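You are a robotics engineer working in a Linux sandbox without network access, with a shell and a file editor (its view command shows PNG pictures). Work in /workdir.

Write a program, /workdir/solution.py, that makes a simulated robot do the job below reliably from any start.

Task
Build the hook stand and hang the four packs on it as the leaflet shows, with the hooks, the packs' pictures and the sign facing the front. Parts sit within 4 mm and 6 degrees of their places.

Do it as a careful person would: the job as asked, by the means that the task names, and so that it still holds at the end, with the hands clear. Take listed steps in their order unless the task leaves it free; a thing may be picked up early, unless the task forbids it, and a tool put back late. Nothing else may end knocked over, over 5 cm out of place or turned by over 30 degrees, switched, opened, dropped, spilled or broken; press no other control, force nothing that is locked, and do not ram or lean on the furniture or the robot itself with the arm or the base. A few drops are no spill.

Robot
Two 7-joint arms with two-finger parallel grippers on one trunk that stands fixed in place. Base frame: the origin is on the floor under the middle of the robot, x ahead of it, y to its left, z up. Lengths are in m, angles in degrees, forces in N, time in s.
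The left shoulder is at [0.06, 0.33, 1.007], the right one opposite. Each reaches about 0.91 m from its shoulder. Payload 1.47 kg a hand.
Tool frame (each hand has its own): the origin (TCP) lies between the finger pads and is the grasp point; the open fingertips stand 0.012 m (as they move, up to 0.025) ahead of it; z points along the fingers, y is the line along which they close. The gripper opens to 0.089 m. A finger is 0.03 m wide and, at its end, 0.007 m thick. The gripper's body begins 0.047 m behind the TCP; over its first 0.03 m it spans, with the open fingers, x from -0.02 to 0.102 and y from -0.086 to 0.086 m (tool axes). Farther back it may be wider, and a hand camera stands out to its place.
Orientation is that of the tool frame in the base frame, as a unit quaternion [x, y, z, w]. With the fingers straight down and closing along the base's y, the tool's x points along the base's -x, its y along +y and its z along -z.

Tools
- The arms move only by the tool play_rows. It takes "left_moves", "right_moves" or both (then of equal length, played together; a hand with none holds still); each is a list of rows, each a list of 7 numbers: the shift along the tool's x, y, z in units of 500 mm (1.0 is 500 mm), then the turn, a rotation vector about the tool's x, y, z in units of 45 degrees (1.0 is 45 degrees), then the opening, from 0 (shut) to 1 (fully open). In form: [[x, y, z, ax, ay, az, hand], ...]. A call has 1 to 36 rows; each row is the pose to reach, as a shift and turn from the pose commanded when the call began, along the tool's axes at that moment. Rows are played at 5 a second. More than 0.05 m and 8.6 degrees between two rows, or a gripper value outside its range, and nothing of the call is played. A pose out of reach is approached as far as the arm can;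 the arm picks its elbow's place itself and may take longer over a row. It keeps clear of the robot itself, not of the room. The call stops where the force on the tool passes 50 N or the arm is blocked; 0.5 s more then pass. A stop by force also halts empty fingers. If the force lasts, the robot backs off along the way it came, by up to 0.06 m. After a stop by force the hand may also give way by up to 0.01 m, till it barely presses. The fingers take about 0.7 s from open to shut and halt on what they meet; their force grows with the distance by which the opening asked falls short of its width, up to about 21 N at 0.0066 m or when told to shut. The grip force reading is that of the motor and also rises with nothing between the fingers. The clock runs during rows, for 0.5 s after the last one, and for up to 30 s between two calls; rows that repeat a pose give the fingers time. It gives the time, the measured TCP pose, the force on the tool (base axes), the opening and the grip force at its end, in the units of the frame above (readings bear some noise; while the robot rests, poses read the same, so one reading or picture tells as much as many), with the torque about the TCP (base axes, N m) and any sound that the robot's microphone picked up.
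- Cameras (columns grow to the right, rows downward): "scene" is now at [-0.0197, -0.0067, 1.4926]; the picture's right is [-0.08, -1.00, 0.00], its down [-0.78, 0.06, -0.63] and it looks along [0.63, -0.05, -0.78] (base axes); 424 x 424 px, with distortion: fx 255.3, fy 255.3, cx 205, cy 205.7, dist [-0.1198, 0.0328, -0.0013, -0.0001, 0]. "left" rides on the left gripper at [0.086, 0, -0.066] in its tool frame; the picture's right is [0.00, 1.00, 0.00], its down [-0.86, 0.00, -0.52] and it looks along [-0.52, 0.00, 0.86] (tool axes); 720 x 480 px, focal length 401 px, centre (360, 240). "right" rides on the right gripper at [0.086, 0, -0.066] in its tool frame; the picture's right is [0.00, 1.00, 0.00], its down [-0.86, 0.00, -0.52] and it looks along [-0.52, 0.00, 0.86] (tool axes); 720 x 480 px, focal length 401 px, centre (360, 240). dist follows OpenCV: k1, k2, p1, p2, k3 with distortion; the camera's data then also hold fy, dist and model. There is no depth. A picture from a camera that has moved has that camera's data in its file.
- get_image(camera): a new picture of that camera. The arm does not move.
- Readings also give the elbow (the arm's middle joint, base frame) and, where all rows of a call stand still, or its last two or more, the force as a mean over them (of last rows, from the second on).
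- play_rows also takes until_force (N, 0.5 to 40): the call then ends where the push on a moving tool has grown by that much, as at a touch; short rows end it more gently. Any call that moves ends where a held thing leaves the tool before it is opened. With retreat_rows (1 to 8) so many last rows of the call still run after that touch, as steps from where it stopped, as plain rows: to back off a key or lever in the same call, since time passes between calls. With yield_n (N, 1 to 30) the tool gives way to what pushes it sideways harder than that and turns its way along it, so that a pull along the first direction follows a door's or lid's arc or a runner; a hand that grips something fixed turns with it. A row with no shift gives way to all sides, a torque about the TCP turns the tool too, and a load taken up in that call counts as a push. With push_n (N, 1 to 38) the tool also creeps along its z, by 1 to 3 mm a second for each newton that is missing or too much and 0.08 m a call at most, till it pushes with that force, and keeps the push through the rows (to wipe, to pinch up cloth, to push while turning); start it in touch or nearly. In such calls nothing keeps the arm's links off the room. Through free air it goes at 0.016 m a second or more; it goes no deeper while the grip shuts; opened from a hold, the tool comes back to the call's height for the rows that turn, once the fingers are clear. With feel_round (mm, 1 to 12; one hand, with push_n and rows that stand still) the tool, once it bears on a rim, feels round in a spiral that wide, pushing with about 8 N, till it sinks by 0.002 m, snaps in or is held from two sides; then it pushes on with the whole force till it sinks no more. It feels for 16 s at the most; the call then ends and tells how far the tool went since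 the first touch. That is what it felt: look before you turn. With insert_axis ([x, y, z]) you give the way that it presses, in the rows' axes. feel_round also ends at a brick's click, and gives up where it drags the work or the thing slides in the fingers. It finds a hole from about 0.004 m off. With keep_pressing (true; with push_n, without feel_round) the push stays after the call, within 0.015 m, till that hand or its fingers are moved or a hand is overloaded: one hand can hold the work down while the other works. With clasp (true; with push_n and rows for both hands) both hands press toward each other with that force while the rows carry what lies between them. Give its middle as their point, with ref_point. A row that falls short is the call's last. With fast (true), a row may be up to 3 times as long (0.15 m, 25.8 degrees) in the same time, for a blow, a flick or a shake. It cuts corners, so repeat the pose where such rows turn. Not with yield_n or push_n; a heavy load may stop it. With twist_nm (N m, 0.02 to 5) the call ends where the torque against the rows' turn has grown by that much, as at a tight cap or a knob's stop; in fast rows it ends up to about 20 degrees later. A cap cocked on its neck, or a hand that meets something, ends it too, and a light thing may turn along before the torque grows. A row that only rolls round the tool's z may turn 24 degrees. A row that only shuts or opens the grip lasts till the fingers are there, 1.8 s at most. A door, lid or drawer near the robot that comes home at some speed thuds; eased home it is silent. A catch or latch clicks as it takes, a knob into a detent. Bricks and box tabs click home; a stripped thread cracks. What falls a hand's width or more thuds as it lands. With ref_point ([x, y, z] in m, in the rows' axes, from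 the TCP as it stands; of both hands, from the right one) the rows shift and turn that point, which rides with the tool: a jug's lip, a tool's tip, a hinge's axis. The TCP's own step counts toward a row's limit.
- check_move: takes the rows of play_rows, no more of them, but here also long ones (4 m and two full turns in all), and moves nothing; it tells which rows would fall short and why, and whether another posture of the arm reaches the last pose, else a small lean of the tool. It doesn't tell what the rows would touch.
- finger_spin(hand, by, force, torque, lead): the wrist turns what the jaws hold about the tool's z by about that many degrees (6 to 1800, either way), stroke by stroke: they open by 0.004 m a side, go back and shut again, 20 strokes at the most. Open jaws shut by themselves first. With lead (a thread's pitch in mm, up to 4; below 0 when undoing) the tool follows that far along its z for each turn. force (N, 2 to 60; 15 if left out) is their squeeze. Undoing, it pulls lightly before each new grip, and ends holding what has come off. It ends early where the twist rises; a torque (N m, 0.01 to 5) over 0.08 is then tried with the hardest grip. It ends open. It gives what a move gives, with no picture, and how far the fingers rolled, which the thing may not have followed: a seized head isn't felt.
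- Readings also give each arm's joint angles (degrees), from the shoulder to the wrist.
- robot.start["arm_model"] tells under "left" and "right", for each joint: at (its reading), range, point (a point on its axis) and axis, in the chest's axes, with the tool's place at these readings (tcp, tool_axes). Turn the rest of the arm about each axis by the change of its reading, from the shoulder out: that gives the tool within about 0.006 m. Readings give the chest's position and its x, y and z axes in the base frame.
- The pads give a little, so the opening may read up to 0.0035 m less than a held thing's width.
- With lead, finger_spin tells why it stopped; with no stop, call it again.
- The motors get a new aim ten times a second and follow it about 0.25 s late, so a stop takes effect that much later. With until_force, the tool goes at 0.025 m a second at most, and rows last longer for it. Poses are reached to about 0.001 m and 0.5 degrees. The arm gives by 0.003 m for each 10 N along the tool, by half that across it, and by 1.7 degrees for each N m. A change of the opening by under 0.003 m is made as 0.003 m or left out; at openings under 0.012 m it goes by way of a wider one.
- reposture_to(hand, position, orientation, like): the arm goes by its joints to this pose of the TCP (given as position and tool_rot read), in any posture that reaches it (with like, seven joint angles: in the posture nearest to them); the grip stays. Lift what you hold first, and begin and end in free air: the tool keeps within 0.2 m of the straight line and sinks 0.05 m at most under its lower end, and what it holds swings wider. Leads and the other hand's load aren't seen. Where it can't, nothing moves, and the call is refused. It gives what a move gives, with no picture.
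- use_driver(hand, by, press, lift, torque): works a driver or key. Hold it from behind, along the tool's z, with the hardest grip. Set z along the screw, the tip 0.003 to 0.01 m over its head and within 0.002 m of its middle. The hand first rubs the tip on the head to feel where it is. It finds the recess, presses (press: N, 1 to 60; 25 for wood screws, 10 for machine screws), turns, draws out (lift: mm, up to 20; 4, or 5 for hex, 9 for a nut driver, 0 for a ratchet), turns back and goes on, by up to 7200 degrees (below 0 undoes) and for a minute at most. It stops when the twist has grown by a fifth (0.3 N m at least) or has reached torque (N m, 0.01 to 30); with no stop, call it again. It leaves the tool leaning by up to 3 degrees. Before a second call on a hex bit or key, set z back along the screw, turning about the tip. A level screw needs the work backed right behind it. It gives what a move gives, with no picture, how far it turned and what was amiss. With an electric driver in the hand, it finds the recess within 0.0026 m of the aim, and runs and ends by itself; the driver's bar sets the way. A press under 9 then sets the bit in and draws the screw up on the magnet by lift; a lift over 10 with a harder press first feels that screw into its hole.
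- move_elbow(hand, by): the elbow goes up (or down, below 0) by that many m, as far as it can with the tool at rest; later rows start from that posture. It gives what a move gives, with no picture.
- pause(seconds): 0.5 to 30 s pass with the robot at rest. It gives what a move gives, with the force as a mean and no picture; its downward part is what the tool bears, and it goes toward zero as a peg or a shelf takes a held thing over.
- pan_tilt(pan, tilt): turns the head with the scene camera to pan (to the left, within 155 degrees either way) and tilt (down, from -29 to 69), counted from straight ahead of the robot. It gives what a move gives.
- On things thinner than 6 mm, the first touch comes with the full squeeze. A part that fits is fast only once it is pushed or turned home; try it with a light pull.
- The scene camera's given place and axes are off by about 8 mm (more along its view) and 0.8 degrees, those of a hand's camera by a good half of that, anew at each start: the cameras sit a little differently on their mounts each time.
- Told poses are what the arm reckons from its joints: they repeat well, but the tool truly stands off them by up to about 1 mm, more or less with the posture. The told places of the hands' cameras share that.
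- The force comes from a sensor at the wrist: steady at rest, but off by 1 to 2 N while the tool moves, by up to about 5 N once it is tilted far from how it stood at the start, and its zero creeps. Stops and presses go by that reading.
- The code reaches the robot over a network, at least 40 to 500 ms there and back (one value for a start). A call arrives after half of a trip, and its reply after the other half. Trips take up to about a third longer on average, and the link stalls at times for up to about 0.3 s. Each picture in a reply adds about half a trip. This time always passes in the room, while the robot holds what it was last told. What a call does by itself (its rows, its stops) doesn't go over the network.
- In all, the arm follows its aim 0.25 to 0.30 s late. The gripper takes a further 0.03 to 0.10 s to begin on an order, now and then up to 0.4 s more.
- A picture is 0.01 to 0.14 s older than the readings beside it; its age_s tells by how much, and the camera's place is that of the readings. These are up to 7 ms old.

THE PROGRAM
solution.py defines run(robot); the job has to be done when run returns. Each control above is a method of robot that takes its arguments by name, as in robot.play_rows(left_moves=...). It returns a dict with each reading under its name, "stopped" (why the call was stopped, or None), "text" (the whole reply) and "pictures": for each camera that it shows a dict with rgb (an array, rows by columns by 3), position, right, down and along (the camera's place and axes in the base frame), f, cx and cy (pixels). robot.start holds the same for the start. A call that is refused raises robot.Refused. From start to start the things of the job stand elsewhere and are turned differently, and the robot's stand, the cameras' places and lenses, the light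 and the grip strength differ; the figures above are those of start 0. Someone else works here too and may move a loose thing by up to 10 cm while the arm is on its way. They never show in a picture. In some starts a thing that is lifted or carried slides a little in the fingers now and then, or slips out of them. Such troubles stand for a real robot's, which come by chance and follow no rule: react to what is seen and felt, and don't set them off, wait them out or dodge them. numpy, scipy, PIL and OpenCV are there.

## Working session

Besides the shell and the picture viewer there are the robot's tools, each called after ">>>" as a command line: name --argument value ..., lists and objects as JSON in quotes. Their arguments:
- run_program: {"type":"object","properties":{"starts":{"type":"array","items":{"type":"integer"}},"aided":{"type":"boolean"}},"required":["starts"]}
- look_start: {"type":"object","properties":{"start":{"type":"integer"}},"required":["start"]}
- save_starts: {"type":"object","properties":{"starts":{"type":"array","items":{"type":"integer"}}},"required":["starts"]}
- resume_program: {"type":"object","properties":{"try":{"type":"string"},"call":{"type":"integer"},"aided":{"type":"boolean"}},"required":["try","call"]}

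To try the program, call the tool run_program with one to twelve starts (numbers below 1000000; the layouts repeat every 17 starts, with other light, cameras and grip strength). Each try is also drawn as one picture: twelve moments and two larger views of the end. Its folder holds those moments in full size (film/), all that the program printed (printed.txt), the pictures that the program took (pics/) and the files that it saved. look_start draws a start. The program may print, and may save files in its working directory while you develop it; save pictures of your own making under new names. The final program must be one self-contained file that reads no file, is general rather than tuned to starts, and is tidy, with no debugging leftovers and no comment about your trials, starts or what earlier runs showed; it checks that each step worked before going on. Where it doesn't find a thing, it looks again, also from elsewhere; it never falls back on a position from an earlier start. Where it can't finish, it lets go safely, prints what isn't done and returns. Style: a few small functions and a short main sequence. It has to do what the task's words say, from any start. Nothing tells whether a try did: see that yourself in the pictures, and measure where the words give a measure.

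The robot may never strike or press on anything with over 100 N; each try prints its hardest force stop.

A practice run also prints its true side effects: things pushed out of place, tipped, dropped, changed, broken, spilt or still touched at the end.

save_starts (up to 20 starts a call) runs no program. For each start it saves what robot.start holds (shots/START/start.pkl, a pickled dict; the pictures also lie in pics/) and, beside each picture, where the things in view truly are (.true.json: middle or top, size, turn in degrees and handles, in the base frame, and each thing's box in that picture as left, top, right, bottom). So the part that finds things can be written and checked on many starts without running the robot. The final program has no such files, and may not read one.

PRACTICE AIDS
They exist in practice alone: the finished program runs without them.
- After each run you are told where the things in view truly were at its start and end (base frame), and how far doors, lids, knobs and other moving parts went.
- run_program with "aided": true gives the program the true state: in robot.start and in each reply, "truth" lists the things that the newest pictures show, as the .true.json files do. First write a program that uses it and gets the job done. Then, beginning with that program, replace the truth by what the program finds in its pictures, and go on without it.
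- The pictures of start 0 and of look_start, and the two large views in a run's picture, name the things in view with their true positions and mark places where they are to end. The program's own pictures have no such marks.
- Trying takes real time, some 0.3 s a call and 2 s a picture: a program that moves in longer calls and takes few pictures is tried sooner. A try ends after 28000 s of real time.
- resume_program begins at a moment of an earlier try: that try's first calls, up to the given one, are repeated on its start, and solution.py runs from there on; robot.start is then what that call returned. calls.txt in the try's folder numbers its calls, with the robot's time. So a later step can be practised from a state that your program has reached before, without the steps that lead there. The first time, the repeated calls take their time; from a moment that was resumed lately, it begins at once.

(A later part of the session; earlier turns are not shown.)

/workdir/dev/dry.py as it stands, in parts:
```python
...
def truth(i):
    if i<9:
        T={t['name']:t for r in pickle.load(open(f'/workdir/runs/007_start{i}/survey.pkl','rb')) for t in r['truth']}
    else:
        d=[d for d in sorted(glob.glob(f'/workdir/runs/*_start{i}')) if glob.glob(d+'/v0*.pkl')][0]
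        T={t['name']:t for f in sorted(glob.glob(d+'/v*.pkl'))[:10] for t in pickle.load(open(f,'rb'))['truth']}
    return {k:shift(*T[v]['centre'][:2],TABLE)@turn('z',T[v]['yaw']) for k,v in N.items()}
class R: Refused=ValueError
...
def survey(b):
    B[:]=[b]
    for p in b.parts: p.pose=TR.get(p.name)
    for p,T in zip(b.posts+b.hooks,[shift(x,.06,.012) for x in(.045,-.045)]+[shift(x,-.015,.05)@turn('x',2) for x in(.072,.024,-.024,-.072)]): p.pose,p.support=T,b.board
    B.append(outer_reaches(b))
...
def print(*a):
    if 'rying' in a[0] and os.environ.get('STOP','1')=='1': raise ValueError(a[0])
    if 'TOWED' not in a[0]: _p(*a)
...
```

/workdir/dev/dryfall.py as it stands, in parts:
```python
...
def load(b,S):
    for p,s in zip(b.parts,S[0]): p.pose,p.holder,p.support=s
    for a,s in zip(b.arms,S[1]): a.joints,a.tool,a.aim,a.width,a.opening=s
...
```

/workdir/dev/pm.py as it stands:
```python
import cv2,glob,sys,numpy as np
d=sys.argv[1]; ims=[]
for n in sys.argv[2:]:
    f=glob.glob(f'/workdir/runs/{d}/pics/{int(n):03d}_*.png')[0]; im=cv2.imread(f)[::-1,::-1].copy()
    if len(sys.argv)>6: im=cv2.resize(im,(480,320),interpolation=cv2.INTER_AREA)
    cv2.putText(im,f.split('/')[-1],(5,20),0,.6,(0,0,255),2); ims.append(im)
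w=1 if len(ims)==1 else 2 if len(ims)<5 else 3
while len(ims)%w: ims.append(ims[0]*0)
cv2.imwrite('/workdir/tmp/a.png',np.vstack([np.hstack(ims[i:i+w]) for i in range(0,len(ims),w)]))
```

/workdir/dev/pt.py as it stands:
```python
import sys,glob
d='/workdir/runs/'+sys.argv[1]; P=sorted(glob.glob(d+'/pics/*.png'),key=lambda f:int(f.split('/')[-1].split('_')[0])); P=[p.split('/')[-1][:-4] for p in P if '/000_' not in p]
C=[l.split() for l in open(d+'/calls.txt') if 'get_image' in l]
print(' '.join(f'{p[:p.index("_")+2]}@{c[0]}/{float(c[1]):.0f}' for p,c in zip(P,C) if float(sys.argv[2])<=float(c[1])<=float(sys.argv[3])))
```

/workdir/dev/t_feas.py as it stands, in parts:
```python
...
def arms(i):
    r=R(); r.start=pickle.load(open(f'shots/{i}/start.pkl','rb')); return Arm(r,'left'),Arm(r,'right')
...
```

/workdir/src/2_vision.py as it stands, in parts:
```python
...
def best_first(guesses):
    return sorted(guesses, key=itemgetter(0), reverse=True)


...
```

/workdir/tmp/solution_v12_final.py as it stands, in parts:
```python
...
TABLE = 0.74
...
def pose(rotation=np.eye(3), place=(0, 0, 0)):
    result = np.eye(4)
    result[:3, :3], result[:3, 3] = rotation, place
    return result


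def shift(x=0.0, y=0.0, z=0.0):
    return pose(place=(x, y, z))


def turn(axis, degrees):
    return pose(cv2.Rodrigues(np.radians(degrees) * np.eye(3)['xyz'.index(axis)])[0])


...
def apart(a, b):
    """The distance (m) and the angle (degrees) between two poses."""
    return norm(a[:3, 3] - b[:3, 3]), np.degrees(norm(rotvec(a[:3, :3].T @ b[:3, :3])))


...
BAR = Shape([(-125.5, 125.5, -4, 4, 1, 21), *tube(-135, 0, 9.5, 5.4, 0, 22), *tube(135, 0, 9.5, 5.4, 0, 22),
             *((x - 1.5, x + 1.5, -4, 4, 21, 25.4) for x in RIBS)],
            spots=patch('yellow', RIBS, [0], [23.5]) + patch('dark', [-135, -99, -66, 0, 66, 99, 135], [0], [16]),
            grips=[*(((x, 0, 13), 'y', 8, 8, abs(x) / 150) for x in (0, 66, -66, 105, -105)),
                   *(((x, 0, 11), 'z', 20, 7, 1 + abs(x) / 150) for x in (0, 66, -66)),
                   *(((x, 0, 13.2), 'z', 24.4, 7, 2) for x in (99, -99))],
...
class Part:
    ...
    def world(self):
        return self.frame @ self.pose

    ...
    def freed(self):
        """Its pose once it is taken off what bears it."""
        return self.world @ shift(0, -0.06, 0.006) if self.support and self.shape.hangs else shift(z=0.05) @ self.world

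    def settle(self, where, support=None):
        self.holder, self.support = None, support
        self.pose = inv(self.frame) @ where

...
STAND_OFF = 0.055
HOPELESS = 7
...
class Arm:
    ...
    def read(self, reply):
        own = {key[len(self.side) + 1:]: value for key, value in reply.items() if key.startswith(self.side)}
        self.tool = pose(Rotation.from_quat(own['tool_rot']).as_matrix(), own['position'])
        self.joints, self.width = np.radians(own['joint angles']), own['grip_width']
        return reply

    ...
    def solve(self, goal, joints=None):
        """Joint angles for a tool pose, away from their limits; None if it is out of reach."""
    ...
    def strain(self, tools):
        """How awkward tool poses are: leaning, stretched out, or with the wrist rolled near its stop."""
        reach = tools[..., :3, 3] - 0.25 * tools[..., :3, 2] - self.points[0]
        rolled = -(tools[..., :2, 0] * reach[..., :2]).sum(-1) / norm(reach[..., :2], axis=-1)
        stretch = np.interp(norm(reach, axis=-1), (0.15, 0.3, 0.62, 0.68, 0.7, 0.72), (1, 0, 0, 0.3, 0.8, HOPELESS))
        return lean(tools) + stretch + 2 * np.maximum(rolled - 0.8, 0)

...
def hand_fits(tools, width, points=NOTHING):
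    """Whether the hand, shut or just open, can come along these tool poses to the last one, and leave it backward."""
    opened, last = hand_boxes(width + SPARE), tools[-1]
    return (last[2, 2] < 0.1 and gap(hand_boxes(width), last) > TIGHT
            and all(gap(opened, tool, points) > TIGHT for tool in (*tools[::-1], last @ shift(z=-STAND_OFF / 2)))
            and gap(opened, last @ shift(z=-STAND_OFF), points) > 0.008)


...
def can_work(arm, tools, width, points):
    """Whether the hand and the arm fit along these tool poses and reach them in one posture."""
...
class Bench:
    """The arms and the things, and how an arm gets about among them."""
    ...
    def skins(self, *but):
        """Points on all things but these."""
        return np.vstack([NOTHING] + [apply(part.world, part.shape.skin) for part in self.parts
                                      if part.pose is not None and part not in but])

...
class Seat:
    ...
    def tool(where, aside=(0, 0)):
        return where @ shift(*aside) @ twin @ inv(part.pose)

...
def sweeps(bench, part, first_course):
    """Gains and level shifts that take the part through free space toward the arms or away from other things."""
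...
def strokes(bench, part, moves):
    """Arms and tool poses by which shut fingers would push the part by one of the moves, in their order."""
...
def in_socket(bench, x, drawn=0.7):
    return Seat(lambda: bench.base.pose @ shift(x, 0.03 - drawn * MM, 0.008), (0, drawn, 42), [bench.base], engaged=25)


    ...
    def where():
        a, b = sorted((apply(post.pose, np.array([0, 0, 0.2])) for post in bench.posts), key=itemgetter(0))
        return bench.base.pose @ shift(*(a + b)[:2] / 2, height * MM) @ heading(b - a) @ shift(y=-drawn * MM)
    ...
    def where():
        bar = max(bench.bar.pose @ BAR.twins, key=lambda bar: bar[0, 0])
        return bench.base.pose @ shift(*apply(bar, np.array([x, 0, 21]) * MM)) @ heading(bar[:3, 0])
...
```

View /workdir/tmp/a.png

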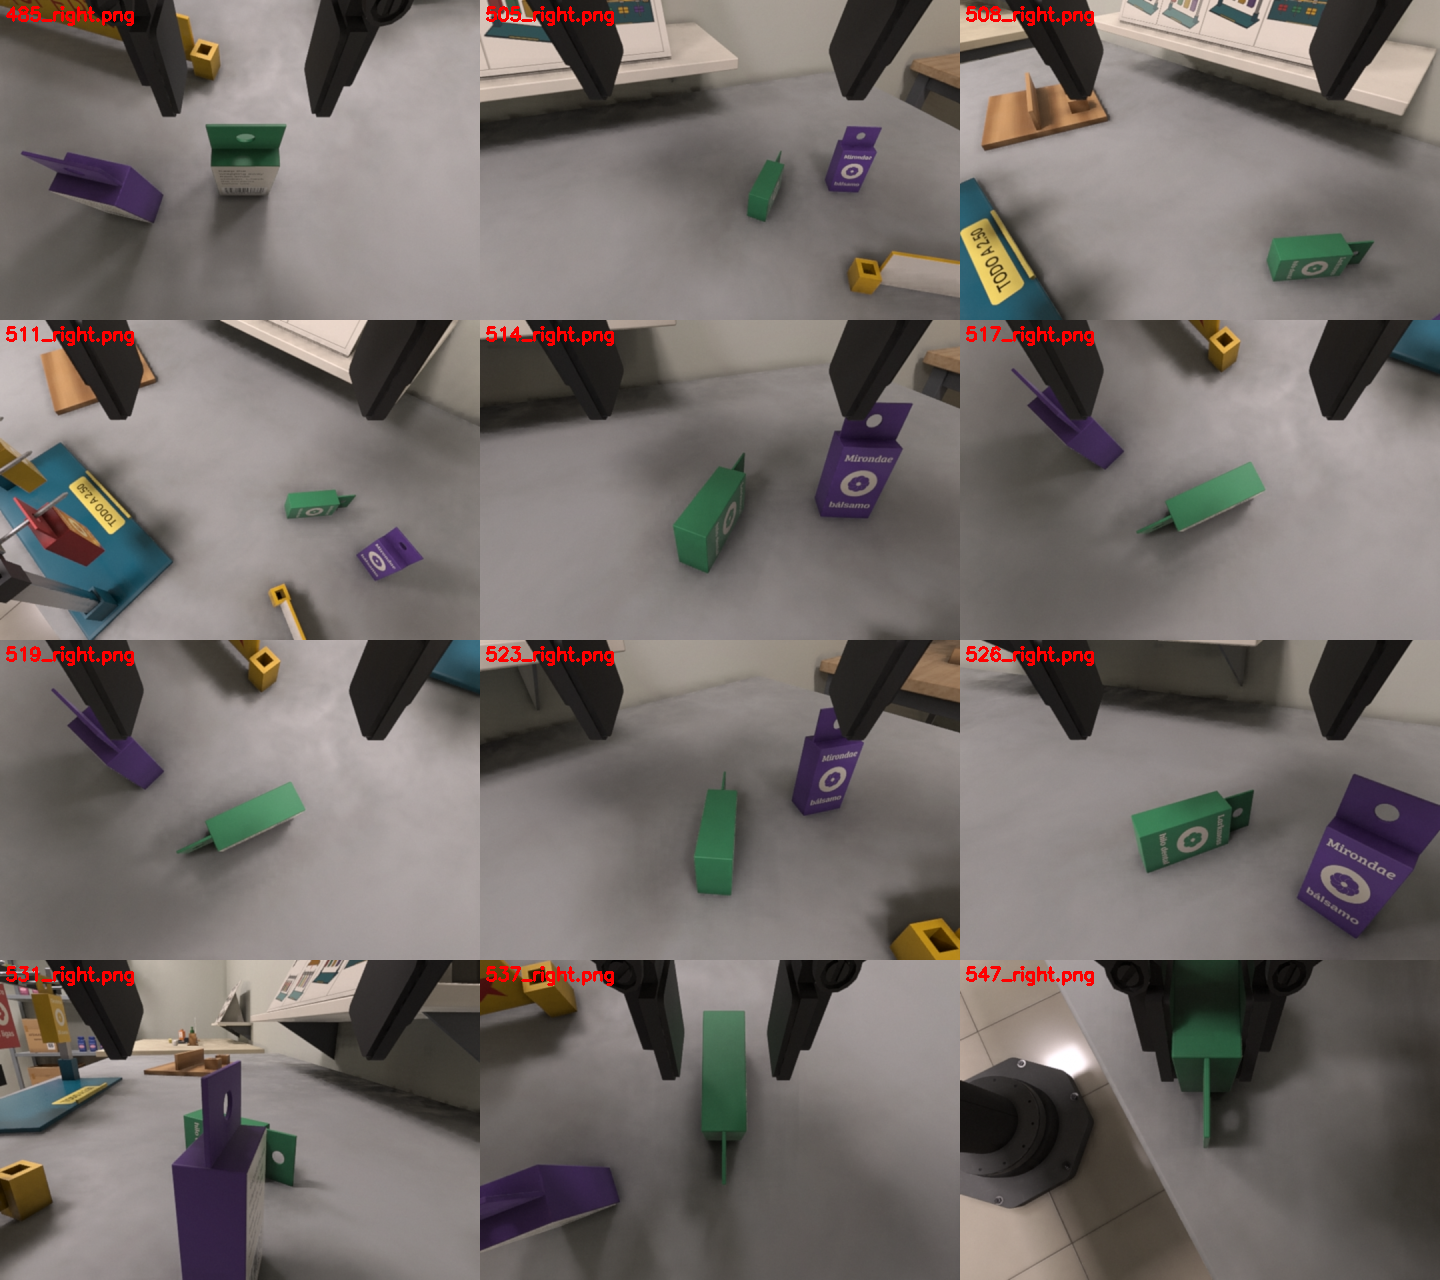

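```bash
cd /workdir && python3 dev/pt.py 055_start143 200 900
```

```text
110_r@89/201 122_r@100/226 126_r@103/234 133_l@109/246 143_l@118/262 147_r@122/269 150_l@125/273 153_r@127/274 157_l@131/281 159_r@133/283 163_l@137/288 171_l@144/301 185_r@156/324 188_r@159/327 195_l@165/339 198_l@168/345 201_l@171/354 205_l@174/358 208_l@177/363 211_l@180/371 214_l@183/377 219_r@187/396 222_r@190/401 227_l@194/421 230_l@197/425 242_r@208/478 245_r@211/482 252_l@217/494 255_l@220/499 260_l@224/508 269_l@233/526 272_r@236/531 276_l@239/536 278_r@241/537 282_l@245/544 284_r@247/546 288_l@251/552 294_r@257/562 298_r@260/567 301_r@263/571 304_r@266/577 309_r@271/585 319_r@280/600 322_l@283/606 325_r@286/611 327_l@288/612 331_r@292/620 333_l@294/622 337_r@298/628 344_l@304/640 354_l@314/655 357_l@317/659 362_l@321/664 366_l@325/669 371_l@330/677 376_l@335/684 379_l@338/688 384_l@343/695 388_l@346/700 391_l@349/705 397_r@355/728 401_r@359/736 410_l@367/762 415_l@372/771 420_l@377/788 424_l@380/793 427_l@383/799 430_l@386/812 433_l@389/817 436_l@392/830 440_l@395/834 443_l@398/849 446_l@401/854 449_l@404/865 452_l@407/870 455_l@410/874 458_l@413/878 462_l@416/894 465_l@419/899
```

View /workdir/runs/055_start143/film.png

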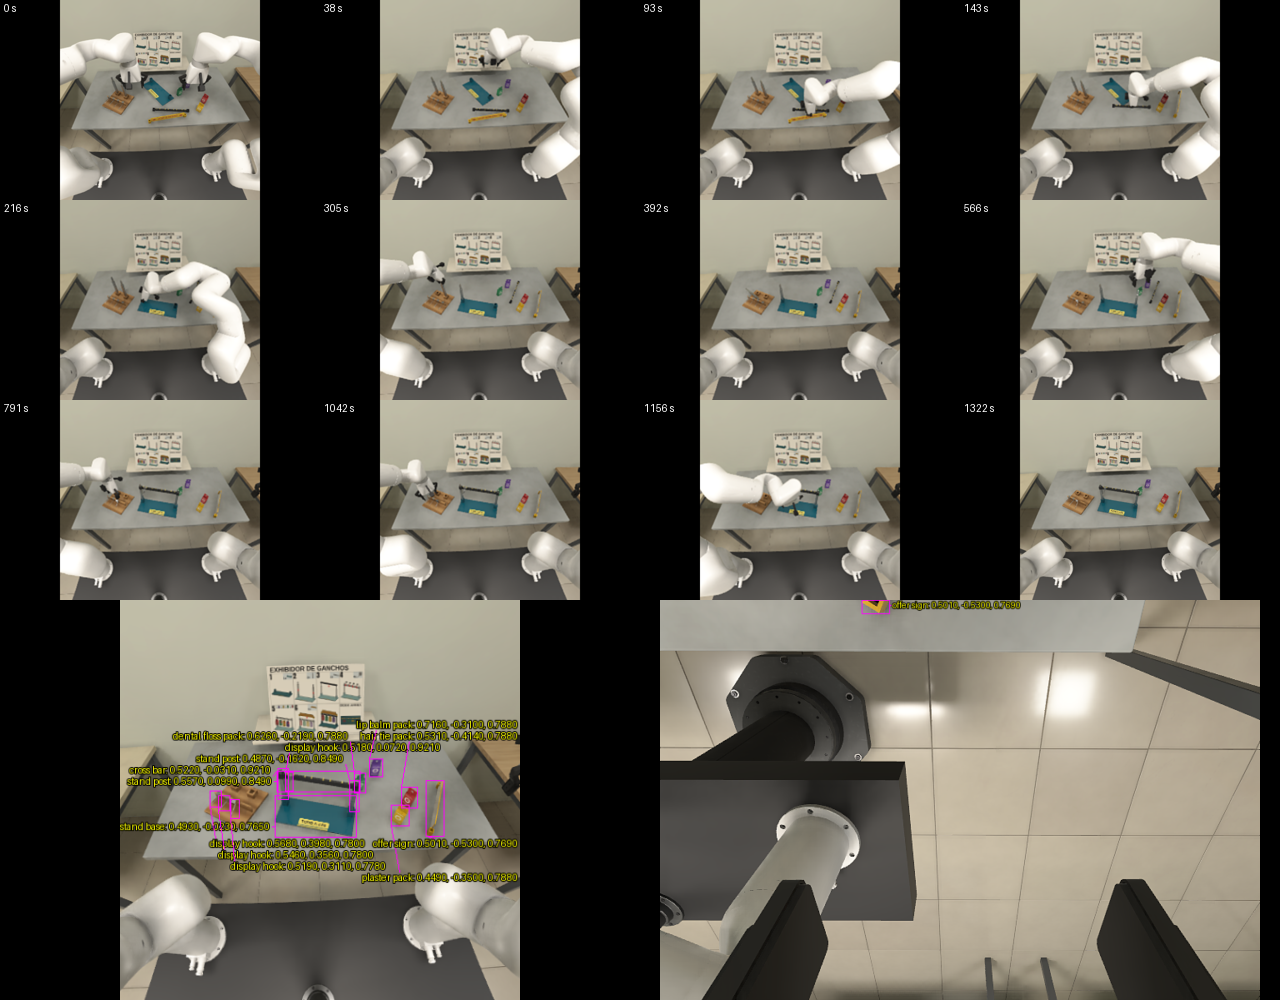

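```bash
cd /workdir && python3 dev/pm.py 055_start143 208 376 410 415 
```

```text
(no output)
```

View /workdir/tmp/a.png

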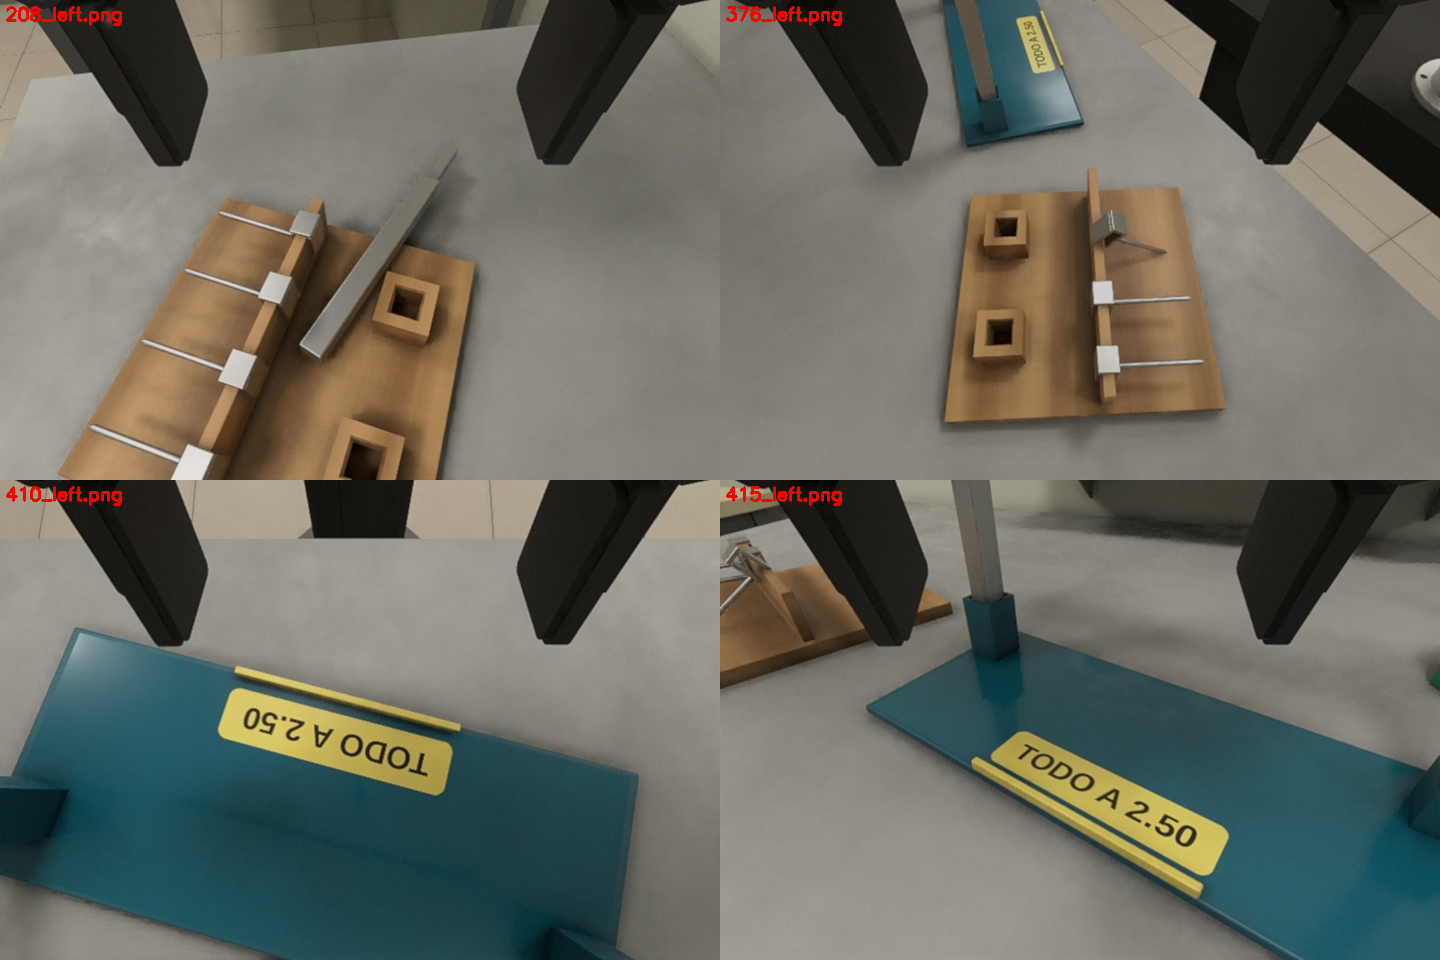

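```bash
cd /workdir && python3 dev/pm.py 055_start143 214 219 222 227 230 242 245 344 371; sed -n '183,212p' runs/055_start143/calls.txt | tr '\n' ';'
```

```text
183 376.7 s get_image;184 391.7 s reposture_to;185 394.3 s reposture_to;186 395.5 s pause;187 395.8 s get_image;188 399.7 s reposture_to;189 401.0 s pause;190 401.2 s get_image;191 417.5 s reposture_to;192 419.1 s reposture_to;193 420.4 s pause;194 420.6 s get_image;195 423.7 s reposture_to;196 425.0 s pause;197 425.3 s get_image;198 457.4 s play_rows;199 459.3 s reposture_to;200 462.4 s play_rows;201 465.0 s play_rows;202 466.6 s play_rows;203 469.4 s reposture_to;204 471.5 s play_rows;205 472.9 s play_rows;206 476.2 s reposture_to;207 477.5 s pause;208 477.8 s get_image;209 480.0 s reposture_to;210 481.3 s pause;211 481.5 s get_image;212 484.1 s play_rows;
```

View /workdir/tmp/a.png

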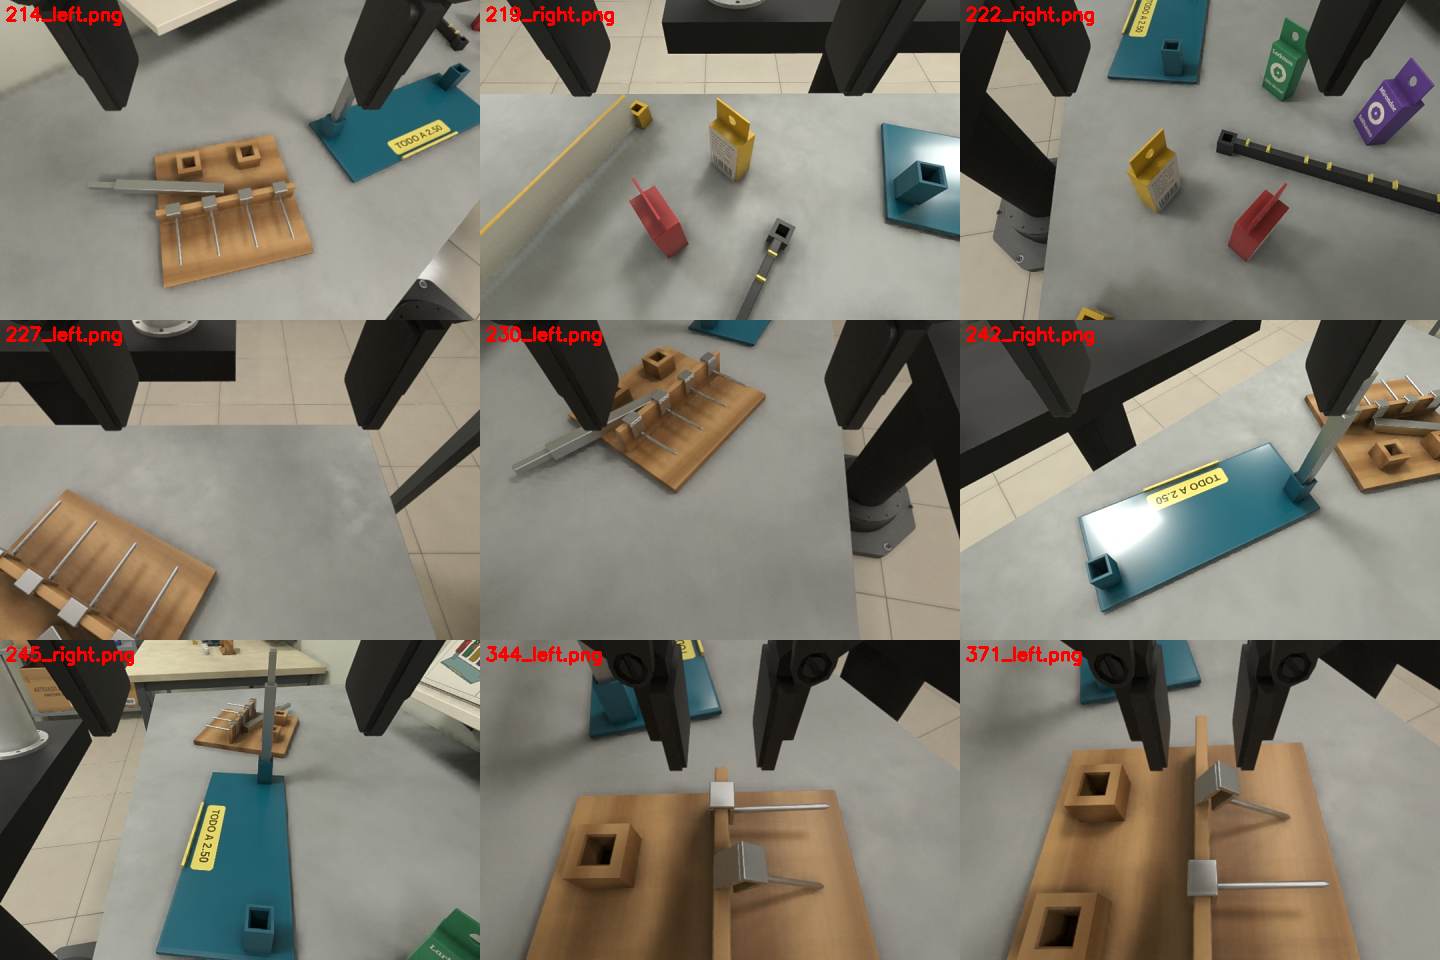

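```bash
cd /workdir && python3 dev/pm.py 055_start143 252 255 260 269
```

```text
(no output)
```

View /workdir/tmp/a.png

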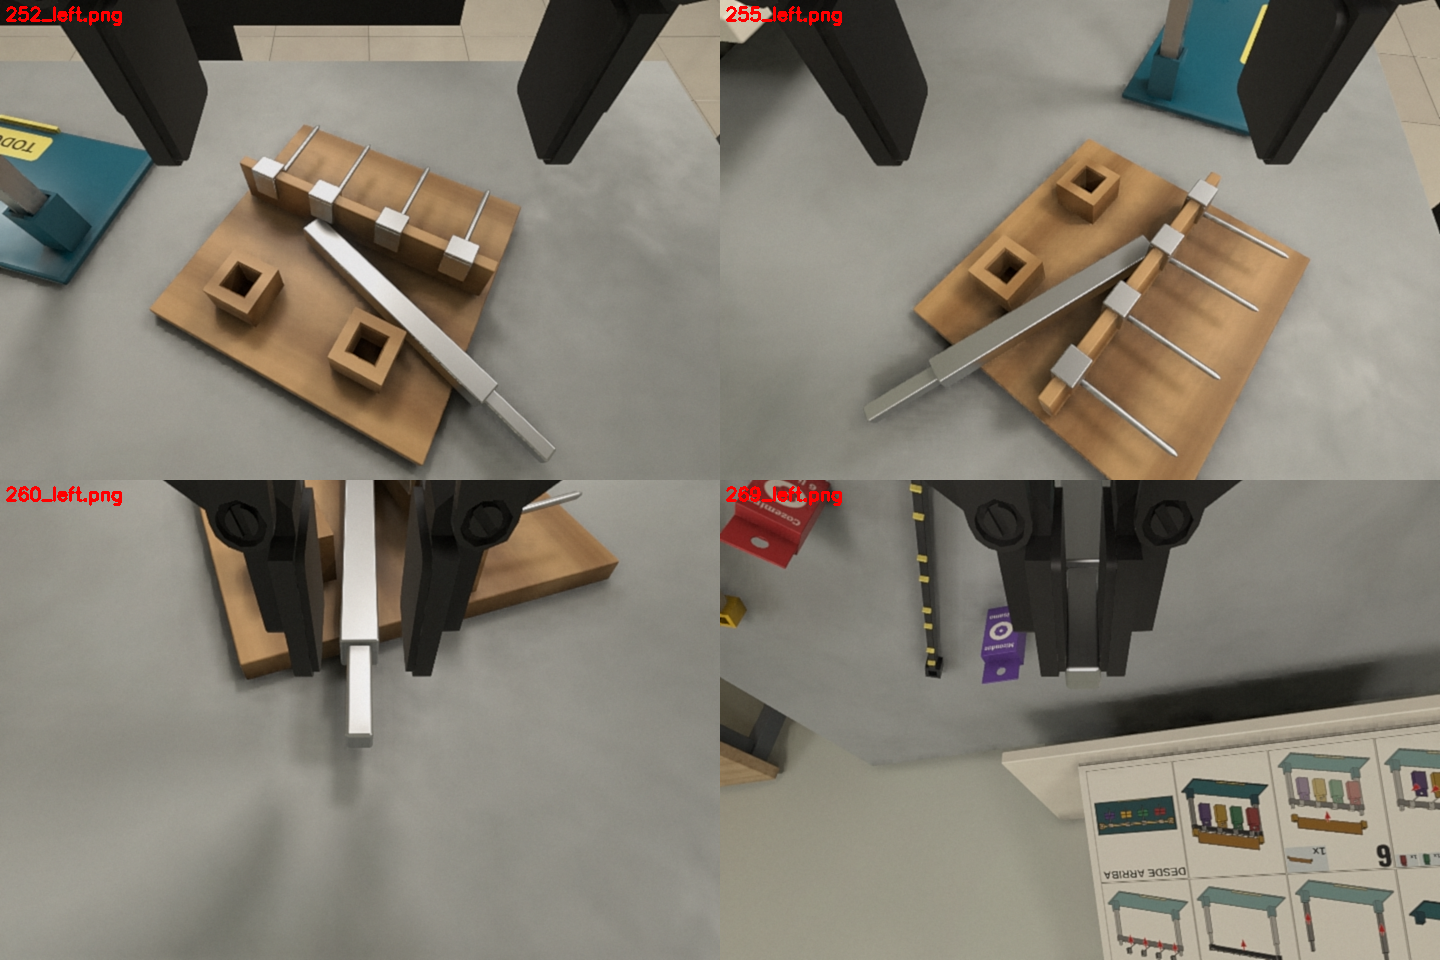

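View /workdir/runs/055_start145/film.png

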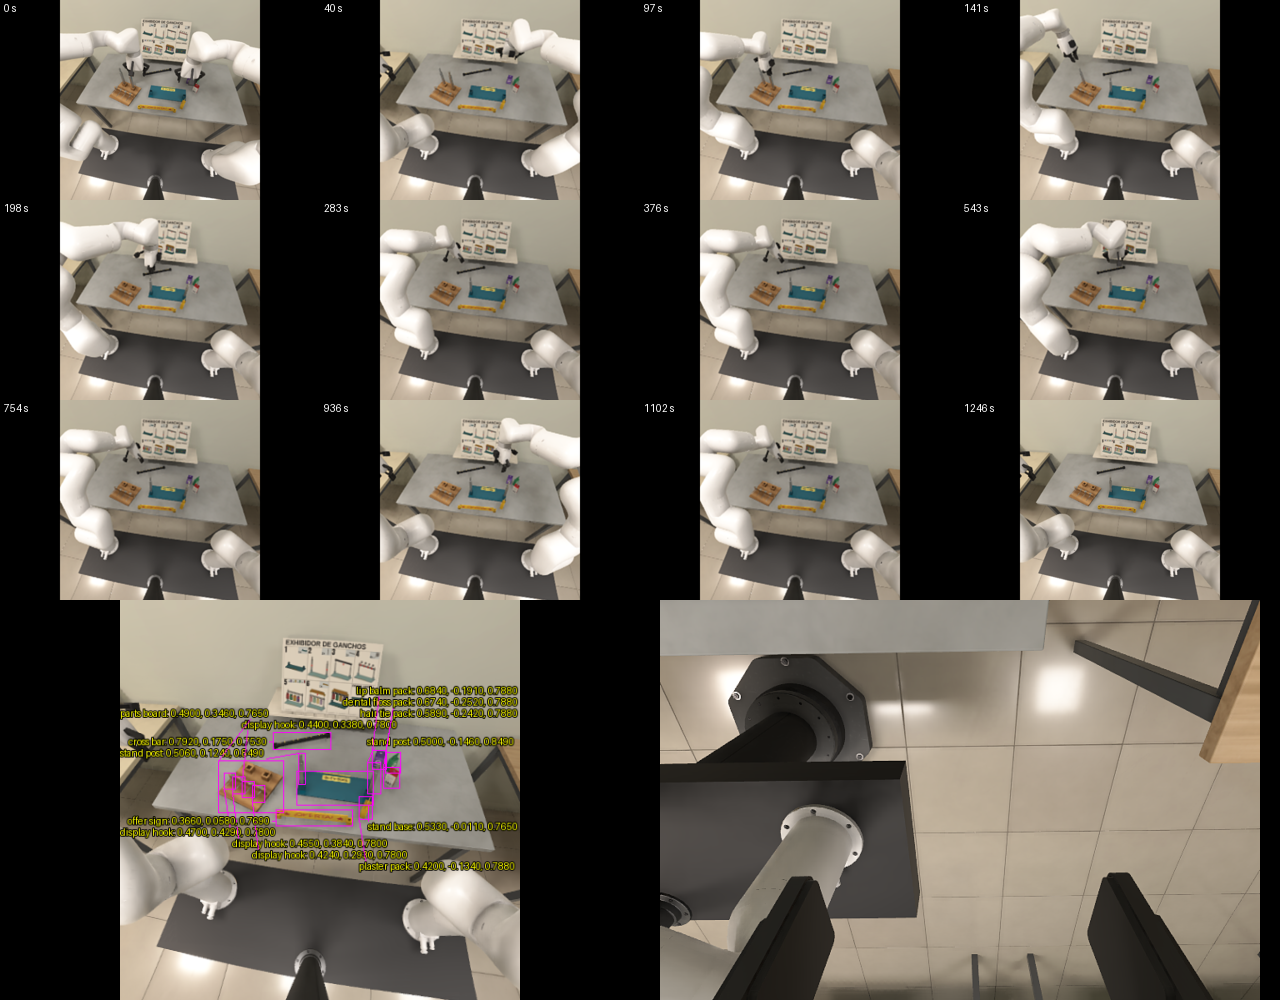

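```bash
cd /workdir && cat dev/mc.sh; cat dev/mc.py; cat dev/dry.py | head -90
```

```text
cd /workdir; O=$1; shift; echo "$@" | tr ' ' '\n' | OMP_NUM_THREADS=1 xargs -P2 -I{} sh -c "timeout 1500 python3 dev/drymc.py {} >> tmp/$O 2>&1"
import pickle,sys,time,glob,os
exec(''.join(open(f).read() for f in sorted(glob.glob(os.environ.get('SRC','/workdir/src')+'/[1-9]*.py'))))
np.set_printoptions(suppress=True,precision=0,linewidth=200)
N={'base':'stand base','board':'parts board','cross bar':'cross bar','sign':'offer sign','red pack':'hair tie pack','green pack':'dental floss pack','yellow pack':'plaster pack','purple pack':'lip balm pack','leaflet':'leaflet'}
def truth(i):
    if i<9:
        T={t['name']:t for r in pickle.load(open(f'/workdir/runs/007_start{i}/survey.pkl','rb')) for t in r['truth']}
    else:
        d=[d for d in sorted(glob.glob(f'/workdir/runs/*_start{i}')) if glob.glob(d+'/v0*.pkl')][0]
        T={t['name']:t for f in sorted(glob.glob(d+'/v*.pkl'))[:10] for t in pickle.load(open(f,'rb'))['truth']}
    return {k:shift(*T[v]['centre'][:2],TABLE)@turn('z',T[v]['yaw']) for k,v in N.items()}
class R: Refused=ValueError
LOG=[]
def swing(s,q): s.joints=q; s.tool=s.aim=s.forward(q)[0]; LOG.append('.')
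Arm.swing=swing
def play(goals,**o):
    for a,g in goals.items():
        q=a.solve(g[-1],a.joints)
        if q is None: LOG.append('UNREACH')
        else: a.joints=q
        a.tool=a.aim=g[-1]; a.width=max(a.opening,W[0])
    return True
W=[0]
Arm.look=lambda s,p:type('V',(),dict(camera=s.tool@s.mount,parts=p))
Arm.weigh=lambda s:0; check_perch=lambda *a:False; aligned=lambda v,k:v
confirm=refit=track=locate=lambda *a,**k:True; fit=lambda *a:0; search=lambda *a,**k:1; six=terr=lambda *a:''
_reach=reach_for
def reach_for(b,a,p,g):
    W[0]=g.width; T=p.world@g.entry; LOG.append(' %s:%s%.0f'%(p.name.split()[0][:4],a.side[0],np.degrees(np.arccos(min(-T[2,2],1))))+('@%.0f'%(g.tool[0,3]*1000) if p.shape in(BAR,SIGN) else '')); _reach(b,a,p,g)
_sv=side_view
def side_view(*a):
    r=_sv(*a); LOG.append('s' if r else 'NOSIDE'); return r
_pt=plan_towing
def plan_towing(b):
    l,t=_pt(b); LOG.append(' TOW%.1f'%remoteness(outer_reaches(b),b.base.pose)); return l,t
_route=Bench.route
def route(b,a,q):
    try: return _route(b,a,q)
    except Trouble:
        P=b.obstacles(a); _p('NOWAY',np.degrees(a.joints),np.degrees(q),a.tool[:3,3]*1000,a.forward(q)[0][:3,3]*1000,[round(b.room(a,j,P)*1000) for j in (a.joints,q)]); raise
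Bench.route=route
def survey(b):
    B[:]=[b]
    for p in b.parts: p.pose=TR.get(p.name)
    for p,T in zip(b.posts+b.hooks,[shift(x,.06,.012) for x in(.045,-.045)]+[shift(x,-.015,.05)@turn('x',2) for x in(.072,.024,-.024,-.072)]): p.pose,p.support=T,b.board
    B.append(outer_reaches(b))
read_leaflet=lambda b:[b.packs[k] for k in(0,2,1,3)]
B=[]; _p=print
def print(*a):
    if 'rying' in a[0] and os.environ.get('STOP','1')=='1': raise ValueError(a[0])
    if 'TOWED' not in a[0]: _p(*a)
def draw(b,i):
    im=np.full((300,560,3),235,'u1'); L=b.leaflet.pose[:3,3]; px=lambda P:np.int32(np.c_[280-(P[:,1]-L[1])*400,290-(P[:,0]-.3)*400])
    cv2.polylines(im,[px(np.array([(L[0]-.61,L[1]-.7),(L[0]-.61,L[1]+.7)])),px(np.array([(L[0],L[1]-.31),(L[0]-.12,L[1]-.31),(L[0]-.12,L[1]+.31),(L[0],L[1]+.31)]))],False,(0,0,0))
    for a in b.arms: cv2.circle(im,tuple(map(int,px(a.points[:1])[0])),int(.68*400),(200,200,200))
    C=dict(base=(160,130,0),board=(70,130,200),cross=(0,0,0),sign=(0,180,255),red=(0,0,255),green=(0,160,0),yellow=(0,220,220),purple=(200,0,140),post=(90,90,90),hook=(90,90,90))
    for p in b.parts[:-1]:
        c=C[p.name.split()[0]]
        for u in px(apply(p.world,p.shape.skin)): cv2.circle(im,tuple(map(int,u)),1,c,-1)
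    for p in [p for p in b.parts[:-1] if p.name in TR]: cv2.polylines(im,[cv2.convexHull(px(apply(TR[p.name],p.shape.skin)))],True,C[p.name.split()[0]])
    cv2.putText(im,str(i),(5,20),0,.7,(0,0,0),2); cv2.imwrite(f'/workdir/tmp/dry{i}.png',im)
if __name__=='__main__':
  for i in map(int,sys.argv[1:]):
    r=R(); r.start=pickle.load(open(f'/workdir/shots/{i}/start.pkl','rb')); TR=truth(i); t=time.time(); LOG.clear()
    try: run(r)
    except Exception as e: LOG.append(' FAIL '+repr(e))
    _p(i,''.join(LOG),'%.0fs'%(time.time()-t),'remote %.3f'%remoteness(B[1],B[0].base.pose),flush=True)
    draw(B[0],i)cat: dev/mc.py: No such file or directory
```

```bash
cd /workdir && cat dev/drymc.py; cat dev/dryfall.py; cat > tmp/t.py <<'EOF'
__name__='x'
exec(open('/workdir/dev/dry.py').read())
r=R(); r.start=pickle.load(open('/workdir/shots/9/start.pkl','rb')); TR=truth(9); b=Bench(r); survey(b)
for p,x in zip(b.posts,(.135,-.135)): p.settle(in_socket(b,x).where(),b.base)
b.bar.pose=shift(.792,.175,TABLE)@turn('z',-65); part=b.bar; pts=b.skins(part)
_p(b.leaflet.pose[:3,3]*1000)
import collections; K=collections.Counter()
for g in BAR.grasps:
    T=part.world@g.entry
    if not hand_fits([T],g.width): continue
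    tools=[part.freed@g.entry,T]
    for a in b.arms[:1]:
        why='strain' if a.strain(T)>HOPELESS else 'hand' if not hand_fits(tools,g.width,pts) else 'ik' if any(a.solve(t) is None for t in tools+[T@shift(z=-STAND_OFF)]) else 'limb' if not can_work(a,tools,g.width,pts) else 'ok'
        K[why,round(apart(g.tool,g.entry)[1])]+=1
        if why=='ok': _p(g.tool[:3,3]*1000,'%.1f %.1f'%(g.cost,a.strain(T)))
_p(K)
S=best_first(sweeps(b,part,7)); _p(len(S),[(round(s,3),m*1000) for s,m in S[:5]])
K=collections.Counter()
for arm,way in strokes(b,part,[m for _,m in S[:5]]):
    K['hand' if not (hand_fits(way,0,pts) and hand_fits(way[::-1],0,pts)) else 'ik' if any(arm.solve(t) is None for t in way) else 'limb' if not all(can_work(arm, way[::step], 0, pts) for step in (-1, 1)) else 'ok']+=1
_p(K)
EOF
OMP_NUM_THREADS=1 timeout 300 python3 tmp/t.py
```

```text
import os; os.environ['STOP']='0'
exec(open('/workdir/dev/dry.py').read().split("if __name__")[0])
def print(*a): LOG.append(' ['+a[0].replace('Trying again: ','')[:60]+']')
_rake=rake
def rake(b,p,c): o=p.middle; _rake(b,p,c); LOG.append(' RAKE%.0f'%(1000*norm(p.middle-o)))
for job in sys.argv[1:]:
    i,seed,move=map(int,job.split(',')); rng=np.random.default_rng([i,seed])
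    r=R(); r.start=pickle.load(open(f'/workdir/shots/{i}/start.pkl','rb')); TR=truth(i); t=time.time(); LOG.clear()
    for k in TR: s=3 if k=='leaflet' else 1; TR[k]=shift(*rng.normal(0,.001*s,2),rng.normal(0,.0004))@TR[k]@turn('z',rng.normal(0,.4))
    if move:
        SH={p.name:p.shape for p in Bench(r).parts}
        for _ in range(500):
            k=rng.choice(['base','cross bar','sign','red pack','green pack','yellow pack','purple pack','cross bar','sign']); a=rng.random()*6.283; d=rng.uniform(.03,.1)
            T=shift(d*np.cos(a),d*np.sin(a))@TR[k]; sk=apply(T,SH[k].skin); L=apply(inv(TR['leaflet']),sk)
            if (abs(L[:,1]+.255)<.335).all() and all(box_distance(SH[q].boxes,apply(inv(TR[q]),sk)).min()>.015 for q in TR if q!=k): TR[k]=T; LOG.append(' MOVED %s %.0f,%.0f'%(k,1000*d*np.cos(a),1000*d*np.sin(a))); break
    try: run(r)
    except Exception as e: LOG.append(' CRASH '+repr(e))
    _p(job,'FAIL' if B[0].todo else 'ok',''.join(LOG).replace('.','').replace('sss',''),'%.0fs'%(time.time()-t),flush=True)
    draw(B[0],job.replace(',','_'))
exec(open('/workdir/dev/dry.py').read().split("if __name__")[0])
i=int(sys.argv[1]); KINDS=sys.argv[2].split(','); REP=int(sys.argv[3]); rng=np.random.default_rng(i); _place=place; DONE=set()
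def save(b): return [(p.pose,p.holder,p.support) for p in b.parts],[(a.joints,a.tool,a.aim,a.width,a.opening) for a in b.arms]
def load(b,S):
    for p,s in zip(b.parts,S[0]): p.pose,p.holder,p.support=s
    for a,s in zip(b.arms,S[1]): a.joints,a.tool,a.aim,a.width,a.opening=s
def locate(b,p):
    if p.shape is HOOK and not p.support:
        W=p.pose; r=max(p.shape.rests[:1] if W[2,2]>.55 else p.shape.rests[1:3] if abs(W[2,0])>.6 else p.shape.rests,key=lambda r:r[2,:3]@W[2,:3]); M=W@inv(r)
        T=turn('z',np.degrees(np.arctan2(M[1,0]-M[0,1],M[0,0]+M[1,1])))@r; p.pose=shift(*(p.middle-apply(T,p.shape.middle))[:2])@T; LOG.append('>%d'%[k for k,q in enumerate(p.shape.rests) if q is r][0])
def place(b,p,seat):
    kind=[k for k in('post','bar','hook','pack','sign') if k in p.name][0]
    if kind in KINDS and kind not in DONE and (kind in('bar','sign') or rng.random()<.5 or sum(kind in q.name for q in b.todo)==1):
        DONE.add(kind); S=save(b); a0,a1=p.middle,apply(seat.at(0),p.shape.middle)
        for r,rest in list(enumerate(p.shape.rests))*REP:
            for _ in range(999):
                xy=(a0+(a1-a0)*rng.random()+rng.normal(0,.05,3))[:2]; yaw=rng.integers(360); T=turn('z',yaw)@rest; T=shift(*(xy-apply(T,p.shape.middle)[:2]))@T
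                for q in(b.base,b.board):
                    if box_distance(q.shape.boxes[:1],apply(inv(q.pose),np.array([[*xy,TABLE+.001]])))[0]<0: T=shift(z=q.shape.boxes[0,2,1]+.0002)@T
                sk=apply(T,p.shape.skin)
                if b.on_table(sk,0).all() and all(box_distance(q.shape.boxes,apply(inv(q.world),sk)).min()>0 for q in b.parts if q is not p): break
            p.settle(T); LOG.clear(); t=time.time()
            try: _place(b,p,seat); res='ok'
            except Exception as e: res='FAIL '+str(e)[14:50]; pickle.dump(dict(parts=[(p.name,p.pose,p.holder and p.holder.side,p.support and p.support.name,p.grasp and tuple(p.grasp)) for p in b.parts],arms=[(a.joints,a.tool,a.width,a.opening) for a in b.arms]),open(f'/workdir/tmp/state{i}{kind}{r}.pkl','wb'))
            _p(i,kind,'rest',r,np.int32(xy*1000),yaw,''.join(LOG).replace('.','').replace('sss','').replace(p.name.split()[0][:4]+':',''),res,'%.0fs'%(time.time()-t),flush=True); load(b,S)
        if DONE==set(KINDS): sys.exit()
    _place(b,p,seat)
r=R(); r.start=pickle.load(open(f'/workdir/shots/{i}/start.pkl','rb')); TR=truth(i); run(r)
[933.  68. 740.]
Counter({('hand', 0): 16, ('strain', 0): 14, ('strain', 8): 14, ('hand', 8): 6})
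31 [(np.float64(0.147), array([-99., -12.,   0.])), (np.float64(0.14), array([-97.,  22.,   0.])), (np.float64(0.14), array([-134.,  -68.,    0.])), (np.float64(0.117), array([-102., -110.,    0.])), (np.float64(0.115), array([-84.,  54.,   0.]))]
Counter({'hand': 127})
```

```bash
cd /workdir && cat > tmp/t.py <<'EOF'
import glob,re,collections
for d in sorted(glob.glob('runs/0[1-5]*')):
    try: s=open(d+'/printed.txt').read()
    except: continue
    L=s.split('\n')
    for k,l in enumerate(L):
        if l.startswith('DROP') or 'left the tool' in l or 'slipped out' in l: break
        if l.startswith('Trying') and 'not where it was' in l:
            out=[]
            for x in L[k+1:k+200]:
                if 'PLAN' in x or x.startswith('Trying'): break
                if 'LOCATE' in x: out.append(x.split('LOCATE')[1])
                if 'located, moved' in x: out.append(re.sub(r'\s+',' ',x.split('moved')[1].split('err')[0]))
            print(d[5:],l[18:30],*out)
EOF
python3 tmp/t.py | cut -c1-170 | tail -40
```

```text
020_start0 base is not   base  [-78.7 -2.9 0.1][-0. 0. 0.] 
022_start29 base is not   base  [-77.5 21.4 0.5][ 0.1 -0. 2.2] 
022_start29 base is not   base  [ 0.1 -0.1 0.3][ 0. -0. 2.3] 
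022_start29 base is not   base  [ 0.1 0. -0. ][-0. 0. -0.] 
022_start29 base is not   base  [-0.1 0.3 -0. ][ 0. -0. -0.] 
022_start29 base is not   base  [ 0.1 -0.4 0.3][ 0. -0.1 2.2] 
022_start29 base is not   base  [-0. 0.3 0.7][-0. -0.1 1.9] 
022_start29 base is not   base  [0. 0. 0.3][-0. -0. 0.] 
022_start29 base is not   base  [-0. -0.3 -0.4][-0. 0. -0.] 
022_start29 base is not   base  [1. 0.8 0.4][ 0. -0. 0.9] 
023_start26 post 1 is no  board  [ 0.9 -0.2 0.3][-0. -0. -0.]   post 1  [ -1.8 198.6 -3.1][ 42. 103.7 100. ] 
023_start26 post 1 is no  base  [-1. -0.2 -0.1][ 0.1 0. -0.1]   post 1  [-0. -0.7 -0.1][-0.2 0.1 2.9] 
023_start26 post 1 is no  base  [0.1 0.2 0.3][-0. -0. 0.1]   post 1  [0. 0.5 0.7][ 0.1 0.1 -90.2] 
023_start26 post 1 is no  base  [-0.1 -0.1 -0.5][-0. -0. -0.]   post 1  [-1.3 -0.1 0.3][-0. 0.6 -0.1] 
023_start26 post 1 is no  base  [-0. -0.1 0.2][-0. -0. 0.]   post 1  [ 1.7 -0.1 -0.6][-0. -0.6 0.6] 
023_start26 post 1 is no  base  [-0.1 -0.1 -0.1][-0. -0. 0.]   post 1  [-1.4 0.1 0.1][ 0. 0.6 -1.4] 
024_start22 base is not   base
024_start24 base is not   base  [ 2. -0.8 0.2][ 0.1 0.1 -0.1] 
024_start24 cross bar is
024_start25 cross bar is  base  [ 1.2 -0.4 0.1][-0. -0. 0.1]   cross bar  [ -8.8 -66.5 -0.9][ 0.5 -0.3 -176.4] 
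025_start22 base is not   base  [ 0.4 -0.1 -0.8][-0. -0. -0.] 
025_start22 base is not   base  [-0. 0. -0.1][-0. 0. 0.1] 
025_start22 base is not   base  [ 0. 0.1 -0.1][0. 0. 0.] 
025_start24 base is not   base  [1.9 0.4 1.5][-0. -0.1 -0.3] 
025_start35 cross bar is  base  [ 0.1 -0. -0.9][-0. 0. -0.2]   cross bar  [-76.9 60.1 -0.5][ -0.2 0.4 -179.9] 
025_start35 base is not 
026_start58 stand is not  base  [ 1.1 0.2 -0.5][-0. -0. 0.] 
027_start100 base is not   base  [ 51.6 -27.1 -0. ][-0. -0. -1.5] 
027_start107 stand is not  base  [-0.7 -1. -0.2][-0. 0.1 0. ] 
029_start103 stand is not  base  [ 0.8 -1.4 -0.6][ 0. 0. -0.1] 
030_start121 cross bar is
053_start6 yellow pack   base  [-0.1 -0.1 -0.5][-0. 0. 0.1]   yellow pack  [ 8.6 -11.4 9.5][49.4 -2.5 -6. ] 
055_start141 stand is not
055_start145 cross bar is
```

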